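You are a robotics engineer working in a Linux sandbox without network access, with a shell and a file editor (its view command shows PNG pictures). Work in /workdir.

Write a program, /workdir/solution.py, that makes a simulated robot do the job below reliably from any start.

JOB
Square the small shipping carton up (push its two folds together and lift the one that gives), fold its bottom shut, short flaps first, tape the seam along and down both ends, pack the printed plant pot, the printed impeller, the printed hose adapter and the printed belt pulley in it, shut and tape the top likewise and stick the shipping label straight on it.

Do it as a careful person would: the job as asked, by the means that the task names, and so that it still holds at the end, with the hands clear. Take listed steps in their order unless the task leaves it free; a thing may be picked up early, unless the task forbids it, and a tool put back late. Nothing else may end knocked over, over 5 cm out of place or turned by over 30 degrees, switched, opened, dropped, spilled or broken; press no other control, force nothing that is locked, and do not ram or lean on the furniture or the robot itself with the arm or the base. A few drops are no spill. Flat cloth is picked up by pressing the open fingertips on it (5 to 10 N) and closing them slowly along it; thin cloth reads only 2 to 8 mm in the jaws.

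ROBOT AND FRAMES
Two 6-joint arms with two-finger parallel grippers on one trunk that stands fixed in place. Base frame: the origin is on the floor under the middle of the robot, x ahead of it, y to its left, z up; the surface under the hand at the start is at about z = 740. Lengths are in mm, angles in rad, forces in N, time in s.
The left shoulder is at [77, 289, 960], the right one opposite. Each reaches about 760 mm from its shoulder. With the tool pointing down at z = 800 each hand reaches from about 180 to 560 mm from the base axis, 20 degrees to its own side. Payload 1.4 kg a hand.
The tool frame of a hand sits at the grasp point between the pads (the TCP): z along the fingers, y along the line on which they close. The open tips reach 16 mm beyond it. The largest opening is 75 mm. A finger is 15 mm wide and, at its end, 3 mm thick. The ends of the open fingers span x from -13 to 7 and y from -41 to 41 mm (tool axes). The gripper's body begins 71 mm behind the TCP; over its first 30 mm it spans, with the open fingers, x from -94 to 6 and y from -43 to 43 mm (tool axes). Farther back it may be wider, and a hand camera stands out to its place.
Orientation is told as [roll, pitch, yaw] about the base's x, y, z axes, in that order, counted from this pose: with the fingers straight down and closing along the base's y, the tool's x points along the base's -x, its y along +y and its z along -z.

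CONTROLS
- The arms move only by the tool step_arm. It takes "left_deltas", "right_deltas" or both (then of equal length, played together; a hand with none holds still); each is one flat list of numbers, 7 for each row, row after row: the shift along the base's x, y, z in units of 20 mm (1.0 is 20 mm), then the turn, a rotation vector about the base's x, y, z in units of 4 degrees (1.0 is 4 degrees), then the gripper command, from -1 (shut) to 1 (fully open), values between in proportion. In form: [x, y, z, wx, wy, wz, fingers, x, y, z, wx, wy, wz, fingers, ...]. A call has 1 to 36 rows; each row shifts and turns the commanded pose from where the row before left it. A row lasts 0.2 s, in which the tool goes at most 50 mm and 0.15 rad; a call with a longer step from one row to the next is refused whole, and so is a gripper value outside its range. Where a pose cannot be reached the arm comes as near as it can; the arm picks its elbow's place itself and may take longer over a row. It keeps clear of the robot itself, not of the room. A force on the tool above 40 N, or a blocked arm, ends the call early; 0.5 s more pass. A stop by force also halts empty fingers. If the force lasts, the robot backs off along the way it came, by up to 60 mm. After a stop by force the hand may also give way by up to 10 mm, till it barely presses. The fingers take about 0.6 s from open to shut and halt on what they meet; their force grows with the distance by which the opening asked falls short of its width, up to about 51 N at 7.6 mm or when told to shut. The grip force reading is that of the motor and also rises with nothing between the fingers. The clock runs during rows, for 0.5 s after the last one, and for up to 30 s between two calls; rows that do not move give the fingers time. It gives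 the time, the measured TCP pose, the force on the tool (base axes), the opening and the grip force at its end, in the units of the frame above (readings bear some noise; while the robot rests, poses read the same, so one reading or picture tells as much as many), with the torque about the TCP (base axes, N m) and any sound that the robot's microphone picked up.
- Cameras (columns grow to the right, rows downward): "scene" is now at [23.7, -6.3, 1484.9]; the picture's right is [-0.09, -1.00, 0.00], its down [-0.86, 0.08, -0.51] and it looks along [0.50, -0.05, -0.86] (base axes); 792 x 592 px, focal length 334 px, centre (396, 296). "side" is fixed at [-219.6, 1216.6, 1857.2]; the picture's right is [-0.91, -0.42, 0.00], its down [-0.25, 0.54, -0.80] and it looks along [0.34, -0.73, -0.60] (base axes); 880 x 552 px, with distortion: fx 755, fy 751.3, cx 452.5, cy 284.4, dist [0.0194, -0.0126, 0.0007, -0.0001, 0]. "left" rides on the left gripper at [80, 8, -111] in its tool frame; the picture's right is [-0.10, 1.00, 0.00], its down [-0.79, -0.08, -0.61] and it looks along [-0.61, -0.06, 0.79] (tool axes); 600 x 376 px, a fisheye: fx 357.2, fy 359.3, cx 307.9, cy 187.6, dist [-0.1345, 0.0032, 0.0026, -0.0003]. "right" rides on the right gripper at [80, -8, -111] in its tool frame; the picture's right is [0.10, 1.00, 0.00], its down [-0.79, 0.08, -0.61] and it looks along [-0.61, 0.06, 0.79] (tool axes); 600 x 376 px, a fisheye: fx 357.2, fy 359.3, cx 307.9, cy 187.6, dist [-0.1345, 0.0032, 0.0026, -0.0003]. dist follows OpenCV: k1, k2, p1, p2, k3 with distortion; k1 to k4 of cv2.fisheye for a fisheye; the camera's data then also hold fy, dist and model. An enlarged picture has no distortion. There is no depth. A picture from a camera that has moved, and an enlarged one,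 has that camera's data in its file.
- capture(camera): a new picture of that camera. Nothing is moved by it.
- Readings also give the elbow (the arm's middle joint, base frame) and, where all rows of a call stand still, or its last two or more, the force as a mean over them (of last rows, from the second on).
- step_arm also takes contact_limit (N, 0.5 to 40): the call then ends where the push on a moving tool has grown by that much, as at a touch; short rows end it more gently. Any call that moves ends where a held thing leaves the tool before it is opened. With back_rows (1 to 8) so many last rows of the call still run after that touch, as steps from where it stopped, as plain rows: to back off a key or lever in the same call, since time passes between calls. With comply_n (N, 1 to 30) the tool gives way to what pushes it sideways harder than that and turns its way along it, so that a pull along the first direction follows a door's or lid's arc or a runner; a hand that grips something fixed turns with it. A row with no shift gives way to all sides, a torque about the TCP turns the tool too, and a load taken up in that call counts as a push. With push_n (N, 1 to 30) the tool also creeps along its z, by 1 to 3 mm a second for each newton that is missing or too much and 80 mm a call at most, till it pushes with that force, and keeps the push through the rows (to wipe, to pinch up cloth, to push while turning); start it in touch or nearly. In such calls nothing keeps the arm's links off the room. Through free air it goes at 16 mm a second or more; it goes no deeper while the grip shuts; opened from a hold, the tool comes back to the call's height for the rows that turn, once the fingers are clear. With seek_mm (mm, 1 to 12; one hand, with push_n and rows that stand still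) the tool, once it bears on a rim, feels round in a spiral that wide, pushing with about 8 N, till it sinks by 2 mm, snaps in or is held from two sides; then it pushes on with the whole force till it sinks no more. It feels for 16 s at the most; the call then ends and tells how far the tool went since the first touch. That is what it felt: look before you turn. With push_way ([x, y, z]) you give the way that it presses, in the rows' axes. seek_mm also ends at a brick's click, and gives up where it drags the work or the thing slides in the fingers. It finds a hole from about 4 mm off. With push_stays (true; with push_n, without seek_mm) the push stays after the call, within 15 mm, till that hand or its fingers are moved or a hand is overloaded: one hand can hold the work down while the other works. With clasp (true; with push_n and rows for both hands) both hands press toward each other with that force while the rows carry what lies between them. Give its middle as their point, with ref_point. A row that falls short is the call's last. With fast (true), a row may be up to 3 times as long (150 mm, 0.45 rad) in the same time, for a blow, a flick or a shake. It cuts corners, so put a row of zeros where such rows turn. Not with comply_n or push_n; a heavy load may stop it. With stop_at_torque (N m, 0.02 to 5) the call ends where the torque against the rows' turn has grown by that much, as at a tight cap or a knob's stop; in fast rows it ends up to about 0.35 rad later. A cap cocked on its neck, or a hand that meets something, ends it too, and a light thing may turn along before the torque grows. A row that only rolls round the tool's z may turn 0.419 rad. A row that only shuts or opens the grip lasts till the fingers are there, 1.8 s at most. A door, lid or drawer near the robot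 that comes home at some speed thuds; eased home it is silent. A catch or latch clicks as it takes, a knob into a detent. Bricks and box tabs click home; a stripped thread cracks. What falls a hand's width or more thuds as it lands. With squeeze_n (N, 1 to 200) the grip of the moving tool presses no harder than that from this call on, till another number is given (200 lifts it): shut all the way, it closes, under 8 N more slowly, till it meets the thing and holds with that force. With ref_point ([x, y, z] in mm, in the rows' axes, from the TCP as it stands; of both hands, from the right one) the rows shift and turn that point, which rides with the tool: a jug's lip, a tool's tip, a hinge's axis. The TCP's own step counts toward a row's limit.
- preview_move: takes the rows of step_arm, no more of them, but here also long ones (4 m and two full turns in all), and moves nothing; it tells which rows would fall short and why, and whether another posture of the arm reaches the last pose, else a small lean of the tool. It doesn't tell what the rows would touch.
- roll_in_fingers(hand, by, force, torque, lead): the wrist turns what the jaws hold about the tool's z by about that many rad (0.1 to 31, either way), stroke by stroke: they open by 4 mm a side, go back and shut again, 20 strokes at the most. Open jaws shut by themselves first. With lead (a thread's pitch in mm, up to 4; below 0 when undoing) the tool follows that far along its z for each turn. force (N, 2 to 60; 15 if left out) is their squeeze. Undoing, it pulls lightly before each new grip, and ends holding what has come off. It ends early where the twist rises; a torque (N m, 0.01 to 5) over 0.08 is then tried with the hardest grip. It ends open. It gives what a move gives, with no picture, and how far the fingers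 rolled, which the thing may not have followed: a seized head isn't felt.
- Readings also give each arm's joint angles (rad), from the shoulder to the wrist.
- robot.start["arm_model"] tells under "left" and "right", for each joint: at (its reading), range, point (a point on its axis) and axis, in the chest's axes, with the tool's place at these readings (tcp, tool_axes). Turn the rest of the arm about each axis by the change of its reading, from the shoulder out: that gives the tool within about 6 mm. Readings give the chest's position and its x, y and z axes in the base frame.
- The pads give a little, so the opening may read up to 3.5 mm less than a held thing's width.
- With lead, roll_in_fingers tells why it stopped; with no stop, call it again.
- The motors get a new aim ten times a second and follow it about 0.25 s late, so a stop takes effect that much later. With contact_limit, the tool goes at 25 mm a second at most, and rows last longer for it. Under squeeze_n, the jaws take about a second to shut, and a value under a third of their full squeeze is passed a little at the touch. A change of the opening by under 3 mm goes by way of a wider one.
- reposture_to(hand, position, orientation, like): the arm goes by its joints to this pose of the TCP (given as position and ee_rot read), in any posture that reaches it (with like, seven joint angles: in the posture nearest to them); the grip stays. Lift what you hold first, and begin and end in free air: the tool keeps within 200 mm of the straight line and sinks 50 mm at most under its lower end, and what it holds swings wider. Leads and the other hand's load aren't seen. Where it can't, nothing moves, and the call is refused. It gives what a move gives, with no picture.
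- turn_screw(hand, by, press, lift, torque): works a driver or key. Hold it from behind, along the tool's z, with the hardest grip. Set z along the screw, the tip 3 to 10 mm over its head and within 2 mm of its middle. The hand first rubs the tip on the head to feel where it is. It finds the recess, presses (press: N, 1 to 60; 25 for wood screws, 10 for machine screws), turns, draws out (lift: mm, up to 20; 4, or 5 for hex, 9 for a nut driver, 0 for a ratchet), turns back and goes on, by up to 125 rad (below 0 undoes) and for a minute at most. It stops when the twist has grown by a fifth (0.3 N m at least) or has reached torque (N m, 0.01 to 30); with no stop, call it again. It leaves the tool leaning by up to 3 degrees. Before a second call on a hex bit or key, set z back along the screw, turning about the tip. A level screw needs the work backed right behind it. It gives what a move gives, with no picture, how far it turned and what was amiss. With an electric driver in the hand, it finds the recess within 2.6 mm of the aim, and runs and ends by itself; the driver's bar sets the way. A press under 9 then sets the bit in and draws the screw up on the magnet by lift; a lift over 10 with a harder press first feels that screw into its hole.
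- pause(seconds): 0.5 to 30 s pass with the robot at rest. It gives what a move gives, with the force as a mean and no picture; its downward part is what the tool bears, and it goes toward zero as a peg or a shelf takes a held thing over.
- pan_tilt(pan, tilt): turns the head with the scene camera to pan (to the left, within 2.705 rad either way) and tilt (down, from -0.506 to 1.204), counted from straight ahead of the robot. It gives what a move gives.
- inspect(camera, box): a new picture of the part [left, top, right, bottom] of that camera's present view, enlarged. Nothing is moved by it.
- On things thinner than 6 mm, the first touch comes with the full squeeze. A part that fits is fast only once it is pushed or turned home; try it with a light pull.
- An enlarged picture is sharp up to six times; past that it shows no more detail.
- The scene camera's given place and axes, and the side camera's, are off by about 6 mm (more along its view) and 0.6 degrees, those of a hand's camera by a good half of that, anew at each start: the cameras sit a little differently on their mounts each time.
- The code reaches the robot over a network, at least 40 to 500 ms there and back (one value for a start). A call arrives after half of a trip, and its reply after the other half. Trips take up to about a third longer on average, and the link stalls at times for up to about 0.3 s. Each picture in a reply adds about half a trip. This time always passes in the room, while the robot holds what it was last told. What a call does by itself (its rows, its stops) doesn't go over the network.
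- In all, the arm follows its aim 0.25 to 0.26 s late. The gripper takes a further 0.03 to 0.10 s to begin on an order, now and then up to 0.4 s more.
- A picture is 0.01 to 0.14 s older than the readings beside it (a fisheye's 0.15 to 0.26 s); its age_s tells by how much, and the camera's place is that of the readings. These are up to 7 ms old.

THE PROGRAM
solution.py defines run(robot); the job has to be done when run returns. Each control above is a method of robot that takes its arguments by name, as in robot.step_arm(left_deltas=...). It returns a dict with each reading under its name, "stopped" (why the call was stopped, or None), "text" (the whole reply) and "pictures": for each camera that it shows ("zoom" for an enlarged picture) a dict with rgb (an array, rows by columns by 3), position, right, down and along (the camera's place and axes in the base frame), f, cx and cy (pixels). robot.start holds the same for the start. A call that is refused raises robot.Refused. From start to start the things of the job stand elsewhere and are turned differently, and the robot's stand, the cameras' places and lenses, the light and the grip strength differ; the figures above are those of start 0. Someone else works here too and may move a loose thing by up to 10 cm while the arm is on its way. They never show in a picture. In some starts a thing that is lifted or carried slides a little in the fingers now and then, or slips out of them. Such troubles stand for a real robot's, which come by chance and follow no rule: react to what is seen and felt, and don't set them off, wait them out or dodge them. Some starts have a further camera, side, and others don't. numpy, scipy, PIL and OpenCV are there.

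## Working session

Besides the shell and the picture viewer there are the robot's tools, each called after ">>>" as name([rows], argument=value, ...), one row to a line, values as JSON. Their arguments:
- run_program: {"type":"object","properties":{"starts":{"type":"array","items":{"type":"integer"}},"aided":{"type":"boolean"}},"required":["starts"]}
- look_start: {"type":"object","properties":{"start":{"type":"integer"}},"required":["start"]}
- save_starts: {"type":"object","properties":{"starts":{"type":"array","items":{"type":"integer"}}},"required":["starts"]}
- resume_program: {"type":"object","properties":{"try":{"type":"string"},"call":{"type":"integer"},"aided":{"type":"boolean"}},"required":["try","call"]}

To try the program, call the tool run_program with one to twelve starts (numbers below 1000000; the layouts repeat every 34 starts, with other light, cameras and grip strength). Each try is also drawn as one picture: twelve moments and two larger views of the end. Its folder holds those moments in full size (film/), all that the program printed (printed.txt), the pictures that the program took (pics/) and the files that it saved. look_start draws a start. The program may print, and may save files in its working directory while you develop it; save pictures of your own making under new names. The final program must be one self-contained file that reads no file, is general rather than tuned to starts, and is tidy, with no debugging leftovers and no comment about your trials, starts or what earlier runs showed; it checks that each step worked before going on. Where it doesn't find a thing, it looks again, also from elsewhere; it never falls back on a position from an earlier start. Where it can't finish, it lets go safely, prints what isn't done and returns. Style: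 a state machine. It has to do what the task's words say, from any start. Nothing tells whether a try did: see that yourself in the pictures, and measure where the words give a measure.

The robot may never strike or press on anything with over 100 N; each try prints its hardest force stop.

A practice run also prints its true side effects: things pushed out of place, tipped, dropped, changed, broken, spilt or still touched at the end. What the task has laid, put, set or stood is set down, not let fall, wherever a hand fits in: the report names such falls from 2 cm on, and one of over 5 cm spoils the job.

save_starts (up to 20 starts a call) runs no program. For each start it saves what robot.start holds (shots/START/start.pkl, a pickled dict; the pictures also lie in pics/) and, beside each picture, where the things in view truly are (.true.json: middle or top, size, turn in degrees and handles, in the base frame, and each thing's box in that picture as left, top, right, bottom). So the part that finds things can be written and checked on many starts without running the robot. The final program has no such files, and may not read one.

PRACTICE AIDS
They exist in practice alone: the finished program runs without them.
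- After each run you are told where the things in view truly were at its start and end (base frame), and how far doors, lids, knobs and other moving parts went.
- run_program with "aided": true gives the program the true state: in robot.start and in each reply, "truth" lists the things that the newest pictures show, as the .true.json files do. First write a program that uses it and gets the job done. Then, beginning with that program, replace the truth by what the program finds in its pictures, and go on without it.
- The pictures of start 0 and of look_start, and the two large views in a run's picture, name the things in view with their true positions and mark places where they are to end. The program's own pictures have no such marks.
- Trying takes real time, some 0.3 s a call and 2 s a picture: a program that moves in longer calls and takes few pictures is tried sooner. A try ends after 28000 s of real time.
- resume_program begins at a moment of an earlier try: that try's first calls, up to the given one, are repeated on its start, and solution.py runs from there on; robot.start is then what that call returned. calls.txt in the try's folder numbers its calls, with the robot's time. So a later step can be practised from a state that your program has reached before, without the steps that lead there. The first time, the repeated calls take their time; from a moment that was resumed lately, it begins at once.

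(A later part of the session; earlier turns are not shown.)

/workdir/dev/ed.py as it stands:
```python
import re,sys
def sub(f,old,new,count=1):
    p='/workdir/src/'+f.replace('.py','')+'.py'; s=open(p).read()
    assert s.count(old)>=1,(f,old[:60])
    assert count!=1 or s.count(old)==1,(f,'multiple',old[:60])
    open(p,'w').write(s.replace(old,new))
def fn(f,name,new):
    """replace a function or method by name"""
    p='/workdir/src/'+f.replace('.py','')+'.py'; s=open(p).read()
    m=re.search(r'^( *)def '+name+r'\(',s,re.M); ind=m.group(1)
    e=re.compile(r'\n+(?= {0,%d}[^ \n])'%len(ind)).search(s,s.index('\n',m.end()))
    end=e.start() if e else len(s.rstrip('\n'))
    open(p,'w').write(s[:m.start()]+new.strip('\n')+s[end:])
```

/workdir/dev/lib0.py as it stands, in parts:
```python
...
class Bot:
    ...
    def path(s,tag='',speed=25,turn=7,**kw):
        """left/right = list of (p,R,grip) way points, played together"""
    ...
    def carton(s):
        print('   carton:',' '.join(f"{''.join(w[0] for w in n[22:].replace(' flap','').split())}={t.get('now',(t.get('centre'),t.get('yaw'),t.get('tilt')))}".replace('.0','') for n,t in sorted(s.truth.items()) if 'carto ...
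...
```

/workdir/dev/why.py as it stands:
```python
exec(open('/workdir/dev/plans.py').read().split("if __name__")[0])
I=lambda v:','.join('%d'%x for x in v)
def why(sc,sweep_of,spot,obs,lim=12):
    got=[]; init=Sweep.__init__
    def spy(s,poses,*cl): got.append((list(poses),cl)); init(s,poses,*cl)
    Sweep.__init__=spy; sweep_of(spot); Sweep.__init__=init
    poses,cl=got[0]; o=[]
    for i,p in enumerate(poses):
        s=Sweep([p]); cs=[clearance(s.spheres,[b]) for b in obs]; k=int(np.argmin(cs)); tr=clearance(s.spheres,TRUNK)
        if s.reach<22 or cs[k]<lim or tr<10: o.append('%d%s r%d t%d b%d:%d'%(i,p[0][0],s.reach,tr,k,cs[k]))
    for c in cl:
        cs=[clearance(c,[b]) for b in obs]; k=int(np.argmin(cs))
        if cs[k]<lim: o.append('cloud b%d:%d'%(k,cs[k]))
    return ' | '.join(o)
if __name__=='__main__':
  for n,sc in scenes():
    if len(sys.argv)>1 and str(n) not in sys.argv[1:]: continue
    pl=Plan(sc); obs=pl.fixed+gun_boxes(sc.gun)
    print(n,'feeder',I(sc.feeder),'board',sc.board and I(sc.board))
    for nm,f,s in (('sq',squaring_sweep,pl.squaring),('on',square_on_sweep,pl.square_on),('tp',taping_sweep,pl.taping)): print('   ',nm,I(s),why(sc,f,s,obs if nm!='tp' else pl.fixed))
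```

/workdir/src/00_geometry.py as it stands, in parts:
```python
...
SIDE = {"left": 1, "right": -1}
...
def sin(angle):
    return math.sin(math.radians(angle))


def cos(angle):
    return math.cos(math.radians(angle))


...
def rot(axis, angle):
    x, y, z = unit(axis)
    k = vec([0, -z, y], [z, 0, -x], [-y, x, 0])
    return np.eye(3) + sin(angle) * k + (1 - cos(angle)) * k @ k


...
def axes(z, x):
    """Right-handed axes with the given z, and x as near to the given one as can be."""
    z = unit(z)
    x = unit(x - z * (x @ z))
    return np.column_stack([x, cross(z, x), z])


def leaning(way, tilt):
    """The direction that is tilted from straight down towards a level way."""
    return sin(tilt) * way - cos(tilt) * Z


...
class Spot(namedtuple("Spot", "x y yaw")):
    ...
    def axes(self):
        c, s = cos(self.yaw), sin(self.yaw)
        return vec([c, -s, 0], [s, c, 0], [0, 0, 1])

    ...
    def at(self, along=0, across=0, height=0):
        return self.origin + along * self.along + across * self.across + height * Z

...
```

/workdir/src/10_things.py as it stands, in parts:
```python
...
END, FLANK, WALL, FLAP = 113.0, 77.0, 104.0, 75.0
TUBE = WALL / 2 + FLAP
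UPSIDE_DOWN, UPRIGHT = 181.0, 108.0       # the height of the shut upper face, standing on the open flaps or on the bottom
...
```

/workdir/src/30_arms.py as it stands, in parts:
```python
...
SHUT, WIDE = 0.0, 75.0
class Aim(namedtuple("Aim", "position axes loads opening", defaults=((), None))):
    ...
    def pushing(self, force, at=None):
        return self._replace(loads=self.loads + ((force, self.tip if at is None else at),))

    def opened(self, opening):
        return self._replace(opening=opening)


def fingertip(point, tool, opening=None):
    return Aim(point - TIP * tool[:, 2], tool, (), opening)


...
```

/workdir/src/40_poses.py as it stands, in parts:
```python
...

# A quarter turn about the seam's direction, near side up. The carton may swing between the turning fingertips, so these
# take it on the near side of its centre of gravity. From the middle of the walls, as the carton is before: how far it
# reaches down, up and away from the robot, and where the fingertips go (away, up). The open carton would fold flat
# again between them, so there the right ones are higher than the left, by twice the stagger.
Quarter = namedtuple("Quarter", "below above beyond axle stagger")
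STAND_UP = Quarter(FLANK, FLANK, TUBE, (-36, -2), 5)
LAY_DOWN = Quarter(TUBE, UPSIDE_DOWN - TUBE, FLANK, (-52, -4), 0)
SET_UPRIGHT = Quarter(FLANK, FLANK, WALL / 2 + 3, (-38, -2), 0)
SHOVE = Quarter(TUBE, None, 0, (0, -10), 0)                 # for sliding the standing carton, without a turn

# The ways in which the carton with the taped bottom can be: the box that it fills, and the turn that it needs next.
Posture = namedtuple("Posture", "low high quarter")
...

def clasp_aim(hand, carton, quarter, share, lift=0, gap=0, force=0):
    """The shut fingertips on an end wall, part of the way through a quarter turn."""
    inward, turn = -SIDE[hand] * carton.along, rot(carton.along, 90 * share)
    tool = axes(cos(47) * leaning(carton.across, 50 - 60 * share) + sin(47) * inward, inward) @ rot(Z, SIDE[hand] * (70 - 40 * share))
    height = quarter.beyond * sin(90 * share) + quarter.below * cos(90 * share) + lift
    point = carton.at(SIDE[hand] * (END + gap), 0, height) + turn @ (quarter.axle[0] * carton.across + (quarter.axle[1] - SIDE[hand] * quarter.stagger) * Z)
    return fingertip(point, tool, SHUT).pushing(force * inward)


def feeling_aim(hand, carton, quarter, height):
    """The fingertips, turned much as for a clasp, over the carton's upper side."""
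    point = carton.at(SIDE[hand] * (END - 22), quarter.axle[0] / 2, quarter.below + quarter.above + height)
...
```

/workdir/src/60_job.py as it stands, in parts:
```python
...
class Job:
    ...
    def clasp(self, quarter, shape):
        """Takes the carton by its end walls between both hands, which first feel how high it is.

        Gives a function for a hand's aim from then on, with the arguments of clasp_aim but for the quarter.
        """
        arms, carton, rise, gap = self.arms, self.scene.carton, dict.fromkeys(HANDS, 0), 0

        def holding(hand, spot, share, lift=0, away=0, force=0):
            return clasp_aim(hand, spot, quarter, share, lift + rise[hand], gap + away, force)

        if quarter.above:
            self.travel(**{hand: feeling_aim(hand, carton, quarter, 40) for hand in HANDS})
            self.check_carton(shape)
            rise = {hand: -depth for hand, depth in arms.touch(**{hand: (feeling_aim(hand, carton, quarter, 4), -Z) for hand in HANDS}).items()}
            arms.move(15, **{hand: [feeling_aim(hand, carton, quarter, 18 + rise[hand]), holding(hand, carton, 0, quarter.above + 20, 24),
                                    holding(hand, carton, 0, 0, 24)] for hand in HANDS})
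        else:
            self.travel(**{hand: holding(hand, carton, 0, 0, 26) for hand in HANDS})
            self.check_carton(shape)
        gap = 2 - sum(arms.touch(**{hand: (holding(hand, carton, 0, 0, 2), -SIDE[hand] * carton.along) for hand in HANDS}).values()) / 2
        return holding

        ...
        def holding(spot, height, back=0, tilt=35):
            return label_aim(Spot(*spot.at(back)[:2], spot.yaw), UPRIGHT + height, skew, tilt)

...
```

```bash
cd /workdir && cat > /tmp/e.py <<'E'
import sys; sys.path.insert(0,'/workdir/dev')
from ed import *
p='/workdir/src/40_poses.py'; s=open(p).read()
a=s.index("# A quarter turn about"); b=s.index("# The ways in which")
s=s[:a]+'''# A quarter turn about the seam's direction, near side up. The carton may swing between the turning fingertips, so these
# take it on the near side of its centre of gravity. From the middle of the walls, as the carton is before: how far it
# reaches down, up and away from the robot, and where the fingertips go (away, up). With both ends open it would fold
# flat again between two fingertips; the right fingers then open by a span, and so keep their wall upright.
Quarter = namedtuple("Quarter", "below above beyond axle span")
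STAND_UP = Quarter(FLANK, FLANK, TUBE, (-12, 4), 56)
LAY_DOWN = Quarter(TUBE, UPSIDE_DOWN - TUBE, FLANK, (-52, -4), SHUT)
SET_UPRIGHT = Quarter(FLANK, FLANK, WALL / 2 + 3, (-38, -2), SHUT)
SHOVE = Quarter(72, None, 0, (0, 0), 40)                    # for sliding the standing carton, without a turn

'''+s[b:]
open(p,'w').write(s)
fn('40_poses','clasp_aim','''
def clasp_aim(hand, carton, quarter, share, lift=0, gap=0, force=0):
    """The fingertips on an end wall, part of the way through a quarter turn."""
    inward, turn = -SIDE[hand] * carton.along, rot(carton.along, 90 * share)
    opening = quarter.span if hand == "right" else SHUT
    slant, tilt, roll = (48, 54 - 80 * share, 0) if opening else (47, 50 - 60 * share, 70 - 40 * share)
    tool = axes(cos(slant) * leaning(carton.across, tilt) + sin(slant) * inward, inward) @ rot(Z, SIDE[hand] * roll)
    height = quarter.beyond * sin(90 * share) + quarter.below * cos(90 * share) + lift
    point = carton.at(SIDE[hand] * (END + gap), 0, height) + turn @ (quarter.axle[0] * carton.across + quarter.axle[1] * Z)
    return fingertip(point, tool, opening).pushing(force * inward)
''')
sub('60_job','holding(hand, carton, 0, quarter.above + 20, 24),','holding(hand, carton, 0, quarter.above + 20, 24).opened(SHUT),')
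E
python3 /tmp/e.py; python3 dev/why.py | grep -v '[0-9] $\|board' | cut -c1-110; ./mk fold_short_flaps "_stepwise(job,2,\"scene\")"
```

```text
    sq 438,20,90 0l r173 t3 b8:136 | 6l r118 t78 b8:9
    on 386,-40,90 15l r140 t72 b7:11
    on 438,0,90 34l r21 t60 b8:231
    on 438,0,90 34l r21 t60 b8:171
    sq 424,100,90 0l r101 t-10 b8:246 | cloud b6:-4 | cloud b7:11 | cloud b7:-5 | cloud b8:-3
    tp 402,-120,135 2l r82 t4 b6:212 | 8r r80 t0 b1:161 | cloud b6:6
    sq 446,0,90 4r r158 t71 b10:-1 | cloud b7:9
    on 438,0,90 34l r21 t60 b8:273
    sq 446,-76,96 cloud b6:5 | cloud b7:10
    sq 446,60,90 cloud b6:8 | cloud b7:7 | cloud b7:-1
04:05:58
```

>>> resume_program(try="067_start9", call=66, aided=true)

```text
start 9: the program ran to its end; ended at 170 s after 30 calls; force stops 0; side effects: none; picture: runs/071_start9/film.png
truly, at the start (base frame, mm): small shipping carton middle [380.0, 35.0, 742.0], turned -90.0 degrees; printed plant pot middle [262.0, 386.0, 764.0], turned -70.0 degrees; small shipping carton inside top [335.0, 35.0, 818.0], turned -90.0 degrees; printed impeller middle [272.0, 264.0, 753.0], turned -128.0 degrees; printed hose adapter middle [229.0, -287.0, 759.0], turned 144.0 degrees; printed belt pulley middle [264.0, -362.0, 751.0], turned -97.0 degrees; shipping label middle [492.0, 257.0, 815.0], turned -45.0 degrees; small shipping carton back bottom flap middle [291.0, -115.0, 751.0], turned to 0.0 degrees (shut 90.0, open 0.0); small shipping carton back wall middle [380.0, -115.0, 751.0], turned to 178.0 degrees (shut 90.0, open 0.0); small shipping carton back top flap middle [469.0, -115.0, 751.0], turned to 0.0 degrees (shut 90.0, open 0.0); small shipping carton left bottom flap middle [295.0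, 70.0, 748.0], turned to 0.0 degrees (shut 90.0, open 0.0); small shipping carton left wall middle [380.0, 70.0, 748.0], turned to 2.0 degrees (shut 90.0, open 0.0); label feeder middle [511.0, 276.0, 777.0], turned -45.0 degrees; small shipping carton front bottom flap middle [291.0, 35.0, 742.0], turned to 0.0 degrees (shut 90.0, open 0.0); small shipping carton left top flap middle [465.0, 70.0, 748.0], turned to 0.0 degrees (shut 90.0, open 0.0); small shipping carton front top flap middle [469.0, 35.0, 742.0], turned to 0.0 degrees (shut 90.0, open 0.0)
truly, at the end (base frame, mm): small shipping carton middle [346.0, 34.0, 866.0], turned -61.0 degrees; printed plant pot middle [262.0, 386.0, 764.0], turned -70.0 degrees; small shipping carton inside top [414.0, 71.0, 911.0], turned -61.0 degrees; printed impeller middle [272.0, 264.0, 753.0], turned -128.0 degrees; printed hose adapter middle [463.0, -489.0, 759.0], turned -173.0 degrees; printed belt pulley middle [264.0, -362.0, 751.0], turned -97.0 degrees; shipping label middle [492.0, 257.0, 815.0], turned -45.0 degrees; small shipping carton left bottom flap middle [370.0, 139.0, 951.0], turned to 0.4 degrees (shut 90.0, open 0.0); small shipping carton right bottom flap middle [476.0, -57.0, 951.0], turned to 0.0 degrees (shut 90.0, open 0.0); small shipping carton front bottom flap middle [346.0, 34.0, 955.0], turned to 0.0 degrees (shut 90.0, open 0.0); small shipping carton back bottom flap middle [499.0, 47.0, 955.0], turned to 0.0 degrees (shut 90.0, open 0.0); small shipping carton left wall middle [370.0, 139.0, 866.0], turned to 65.2 degrees (shut 90.0, open 0.0); small shipping carton right wall middle [476.0, -57.0, 866.0], turned to 65.2 degrees (shut 90.0, open 0.0)
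truly, parts that move: small shipping carton back bottom flap turns from 90 (shut) to 0 (open) degrees: 0 at the start, 0 to 0 on the way, 0 at the end; small shipping carton back wall turns from 90 (shut) to 0 (open) degrees: 178 at the start, 88.5 to 178 on the way, 114.8 at the end; small shipping carton back top flap turns from 90 (shut) to 0 (open) degrees: 0 at the start, 0 to 0 on the way, 0 at the end; small shipping carton left bottom flap turns from 90 (shut) to 0 (open) degrees: 0 at the start, 0 to 0.4 on the way, 0.4 at the end; small shipping carton left wall turns from 90 (shut) to 0 (open) degrees: 2 at the start, 2 to 91.5 on the way, 65.2 at the end; small shipping carton front bottom flap turns from 90 (shut) to 0 (open) degrees: 0 at the start, 0 to 0 on the way, 0 at the end; small shipping carton left top flap turns from 90 (shut) to 0 (open) degrees: 0 at the start, 0 to 0.4 on the way, 0.4 at the end; small shipping carton front top flap turns from 90 (shut) to 0 (open) degrees: 0 at the start, 0 to 0 on the way, 0 at the end
```

```bash
cd /workdir && ./lg 071 "" "clasp" | cut -c1-125 | sed 's/ [bflr][btw]=.*//' | head -27
```

```text
=== /workdir/runs/071_start9
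#76 142s clasp:415 m |l 434,79,936 e2,2,2 F0,0,2 w0.0 |r 433,-107,936 e3,-2,2 F5,0,0 w0.0
   > fit_carton #77 437,-14,89 [] q0.99 | C 437,-13,742 y-91.0 t0 in 392,-13,819
#78 145s clasp:417 m |l 436,77,892 e3,0,4 F0,0,2 w0.0 |r 437,-101,913 e7,4,25 F0,-1,6 w0.0
#79 146s clasp:417 m |l 437,75,892 e4,-2,10 F-5,1,3 w0.0 |r 431,-101,914 e1,4,11 F-1,0,0 w0.0
#80 148s clasp:418 m |l 428,123,909 e1,0,-2 F4,-1,-1 w0.0 |r 424,-150,931 e0,1,-3 F2,0,0 w0.0
   > step #81 C 437,-13,742 y-91.0 t0 in 392,-13,818
#82 150s clasp:418 m |l 428,124,816 e1,1,2 F0,-1,4 w0.0 |r 422,-151,837 e-1,0,0 F0,1,4 w56.1
   > step #83 C 437,-13,742 y-91.0 t0 in 392,-13,818
#84 152s clasp:423 m |l 431,99,814 e4,8,0 F-1,4,3 w0.0 |r 430,-128,837 e6,-9,0 F1,-5,1 w56.1
#85 153s quarter_tu:439 m |l 423,97,825 e-4,-2,-5 F1,4,-3 w0.0 |r 426,-128,848 e2,-1,-4 F1,-4,-4 w56.1
   > step #86 C 435,-8,750 y-88.0 t3 in 395,-10,829
#87 156s quarter_tu:439 m |l 389,126,886 e-4,-2,-6 F-1,4,-2 w0.0 |r 390,-99,909 e-2,-1,-4 F-7,-4,-1 w56.1
   > step #88 C 359,19,817 y-87.0 t37 in 369,19,905
#89 158s quarter_tu:439 m |l 361,145,915 e-6,-8,3 F-7,-3,-1 w0.0 |r 365,-67,939 e-3,6,5 F-5,-2,0 w56.1
   > step #90 C 318,33,902 y-67.0 t100 in 395,62,933
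#91 160s quarter_tu:439 m |l 369,142,897 e-5,-12,7 F-6,-2,1 w0.0 |r 374,-63,923 e0,10,10 F6,0,0 w56.1
   > step #92 C 345,35,866 y-61.0 t90 in 412,73,911
#93 162s quarter_tu:440 m |l 371,141,877 e-3,-12,10 F1,0,2 w0.0 |r 374,-63,902 e0,10,12 F1,0,2 w56.1
   > step #94 C 346,35,866 y-61.0 t90 in 413,73,911
#95 164s unclasp:428 m |l 372,180,872 e-2,-2,0 F-4,-2,0 w0.0 |r 373,-101,896 e-1,1,1 F-3,2,-1 w56.1
   > step #96 C 346,34,866 y-61.0 t90 in 414,71,911
#97 170s unclasp:429 m |l 393,300,1216 e0,0,-4 F0,2,-1 w0.0 |r 393,-302,1218 e-1,-2,-2 F2,1,5 w56.1
== stand_up call 97
   > fit_carton #98 437,44,95 [] q0.83 | C 346,34,866 y-61.0 t90 in 414,71,911
   > find_posture #98 open
== fold_short_flaps call 98
```

```bash
cd /workdir && ls && wc -l src/*.py && cat mk && cat dev/harness.py
```

```text
__pycache__
dev
lg
lt
mk
pics
runs
shots
sm
solution.py
src
start0
view
   155 src/00_geometry.py
   132 src/10_things.py
   391 src/20_vision.py
   302 src/30_arms.py
   198 src/40_poses.py
   192 src/50_plan.py
   826 src/60_job.py
  2196 total
#!/bin/bash
# mk [stop_state] [patch code]   dev build;   mk final   plain build
cd /workdir
if [ "$1" = final ]; then cat src/*.py > solution.py; else
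(cat src/*.py; echo; echo "_STOP='$1'"; echo "_PATCH='''$2 '''"; echo "_JOBLINE=$(grep -n '    def run(self)' src/60_job.py | cut -d: -f1)"; cat dev/harness.py) > solution.py; fi
python3 -m py_compile solution.py && python3 -m pyflakes solution.py 2>/dev/null | grep -v '_R\b' | head; date +%T


# ---- development harness
import pickle as _pk, sys as _sys, glob as _glob, traceback as _tb, os as _os, json as _json
np.set_printoptions(precision=1,suppress=True,linewidth=170)
def _log(*a):
    with open('log.txt','a') as f: f.write(' '.join(map(str,a))+'\n')
_I=lambda v:','.join('%d'%round(float(x)) for x in v)
class _Rec:
    def __init__(s,robot): s._r=robot; s.Refused=robot.Refused; s.start=robot.start; s.n=0; s.truth={}; s.fresh={}
    def __getattr__(s,name):
        def f(**kw):
            s.n+=1; rep=getattr(s._r,name)(**kw)
            if rep.get('pictures'): s.fresh={t['name']:t for t in rep.get('truth',[])}; s.truth.update(s.fresh)
            for l in rep['text'].split('\n'):
                if l.startswith('heard') or 'out of reach' in l or 'stopped in' in l: _log('   !',l[:180])
            return rep
        return f
def _caller():
    f=_sys._getframe(2)
    while f and not isinstance(f.f_locals.get('self'),Job) or f.f_code.co_name in ('travel','rest','feel','press'): f=f.f_back
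    return '%s:%d'%(f.f_code.co_name[:10],f.f_lineno-_L0)
_L0=Job.run.__code__.co_firstlineno-int(_JOBLINE)
_move=Arms.move
def _lmove(s,*a,**k):
    try: _move(s,*a,**k)
    finally:
        o='#%d %ds %s %s'%(s.robot.n,s.reading['time_s'],_caller(),_sys._getframe(1).f_code.co_name[:3])
        for h in HANDS:
            if h in k:
                pt=s.aim[h].loads[0][1] if s.burden[h] and s.burden[h].weight>2 and s.aim[h].loads else None
                o+=' |%s %s e%s F%s w%.1f'%(h[0],_I(s.pose(h).tip),_I(s.beyond(h,s.aim[h],pt)),_I(s.reading[h+'_wrist_force']),s.width(h))
        _log(o)
Arms.move=_lmove
def _tc(R):
    T=R.fresh; N='small shipping carton'; o=''
    if N in T: o='C %s y%s t%s '%(_I(T[N]['centre']),T[N].get('yaw'),T[N].get('tilt'))
    if N+' inside' in T: o+='in %s '%_I(T[N+' inside']['top'])
    return o+' '.join('%s=%d'%(''.join(w[0] for w in n[22:].replace(' flap','').split()),t['now']) for n,t in sorted(T.items()) if n.startswith(N) and 'now' in t)
def _wrap(name,show):
    g=globals()[name]
    def f(*a,**k):
        r=g(*a,**k); _log('   >',name,'#%d'%_R.n,show(r,a)); return r
    globals()[name]=f
_T=lambda n:(lambda t:t and _I(t['centre'])+' y%s t%s'%(t.get('yaw'),t.get('tilt')))(_R.fresh.get(n))
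_wrap('fit_carton',lambda r,a:'%s %s q%.2f | %s'%(_I(r[0]),r[1],r[2],_tc(_R)))
_wrap('find_flat',lambda r,a:'%s | %s'%(r and _I(r),_T('small shipping carton')))
_wrap('find_gun',lambda r,a:'%s | %s'%(r and _I(r),_T(next((k for k in _R.fresh if 'gun' in k),''))))
_wrap('find_label',lambda r,a:'%s | %s'%(r and _I(r),_T('shipping label')))
_wrap('refine_gun',lambda r,a:'%s from %s | %s'%(r and _I(r),_I(a[1]),_T(next((k for k in _R.fresh if 'gun' in k),''))))
_wrap('refine_part',lambda r,a:'%s %s from %s | %s'%(a[1].name,r and _I(r),_I(a[2]),_T('printed '+a[1].name)))
_cv=Job.carton_view
def _lcv(s,*a):
    v=_cv(s,*a)
    if _sys._getframe(1).f_code.co_name not in ('look_at_carton','check_carton','stand_up','turn_over'): _log('   > view #%d'%_R.n,_tc(_R))
    return v
Job.carton_view=_lcv
class _Pk(_pk.Pickler):
    def persistent_id(s,o):
        if o is _R: return 'robot'
        if isinstance(o,Part): return 'part:'+o.name
        if isinstance(o,type) and globals().get(o.__name__) is o and o is not Rotation: return 'class:'+o.__name__
class _Un(_pk.Unpickler):
    def persistent_load(s,k): return _R if k=='robot' else globals()[k[6:]] if k[0]=='c' else next(p for p in PARTS if p.name==k[5:])
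def _key(r): return [round(float(x),1) for x in [r['time_s'],*r['left_position'],*r['right_position']]]
def run(robot):
    global _R
    _R=_Rec(robot); job=None
    try:
        if robot.start['time_s']>1:
            best=min(((abs(vec(_json.load(open(f)))-_key(robot.start))@vec(.2,1,1,1,1,1,1),-_os.path.getmtime(f),f) for f in _glob.glob('/workdir/runs/*/snap_*.json')))
            f=best[2][:-4]+'pkl'; job,_R.n=_Un(open(f,'rb')).load(); _log('resumed',f,round(best[0],1),job.state); job.arms.reading=robot.start
            globals()["job"]=job; exec(_PATCH,globals())
        else: job=Job(_R)
        step=Job.step
        def lstep(s):
            _log('== %s call %d'%(s.state,_R.n)); name='snap_%03d_%s'%(_R.n,s.state)
            s.arms.reading={k:v for k,v in s.arms.reading.items() if k!='pictures'}
            if s.eyes.camera: s.eyes.camera.rgb=None
            _Pk(open(name+'.pkl','wb')).dump((s,_R.n)); _json.dump(_key(s.arms.reading),open(name+'.json','w'))
            if s.state==_STOP: raise SystemExit
            step(s)
            if s.state=='make_room' and name.endswith('survey'):
                p,sc=s.plan,s.scene; _log('plan',*map(_I,(p.squaring,p.square_on,p.taping,p.parking)),'bench',_I(sc.bench),'board',sc.board and _I(sc.board),'mount',s.eyes.mount)
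                _pk.dump({**{k:getattr(sc,k) and tuple(getattr(sc,k)) for k in ('bench','board','feeder','gun','carton')},'parts':{p.name:tuple(v) for p,v in sc.parts.items()}},open('scene.pkl','wb'))
        Job.step=lstep; job.run(); _log('== end',job.state)
    except SystemExit: _log('== stopped')
    except Exception: _log('== EXC',_tb.format_exc()[-700:])
_wrap('refine_grip',lambda r,a:'%s'%(r and turn_between(a[2].axes,r.axes)))
_wrap('refine_label',lambda r,a:'%s from %s | %s %s'%(r and np.array(r),np.array(a[2]),_T('shipping label'),_tc(_R)))
_sd=Job.set_down
def _lsd(s,*a):
    r=_sd(s,*a); s.eyes.robot.capture(camera='scene'); _log('   > parts',[(n[8:12],_I(t['centre']),t.get('tilt')) for n,t in _R.fresh.items() if n.startswith('printed')],_tc(_R)[:50]); return r
Job.set_down=_lsd
def _stepwise(job,every=2,cam='side'):
    move=Arms.move
    def m(*a,**k):
        L=[v for v in k.values() if isinstance(v,list)]
        n=len(L[0]) if L else 1
        if _sys._getframe(1).f_code.co_name in ('travel','touch'): return move(*a,**k)
        for i in range(0,n,every):
            move(*a,**{h:(v[i:i+every] if isinstance(v,list) else v) for h,v in k.items()})
            p=_R.capture(camera=cam)['pictures'][cam]; _log('   > step #%d'%_R.n,_tc(_R))
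    Arms.move=m
_wrap('find_posture',lambda r,a:r[1])
def print(*a): _log('## ',*a)
_rs=Arms.resync
def _lrs(s,h):
    e=s.beyond(h,s.aim[h]); _rs(s,h); _log('   > resync',h,_I(e),'->',_I(s.beyond(h,s.aim[h])),s.reading['text'][:60].replace('\n',' '))
Arms.resync=_lrs
```

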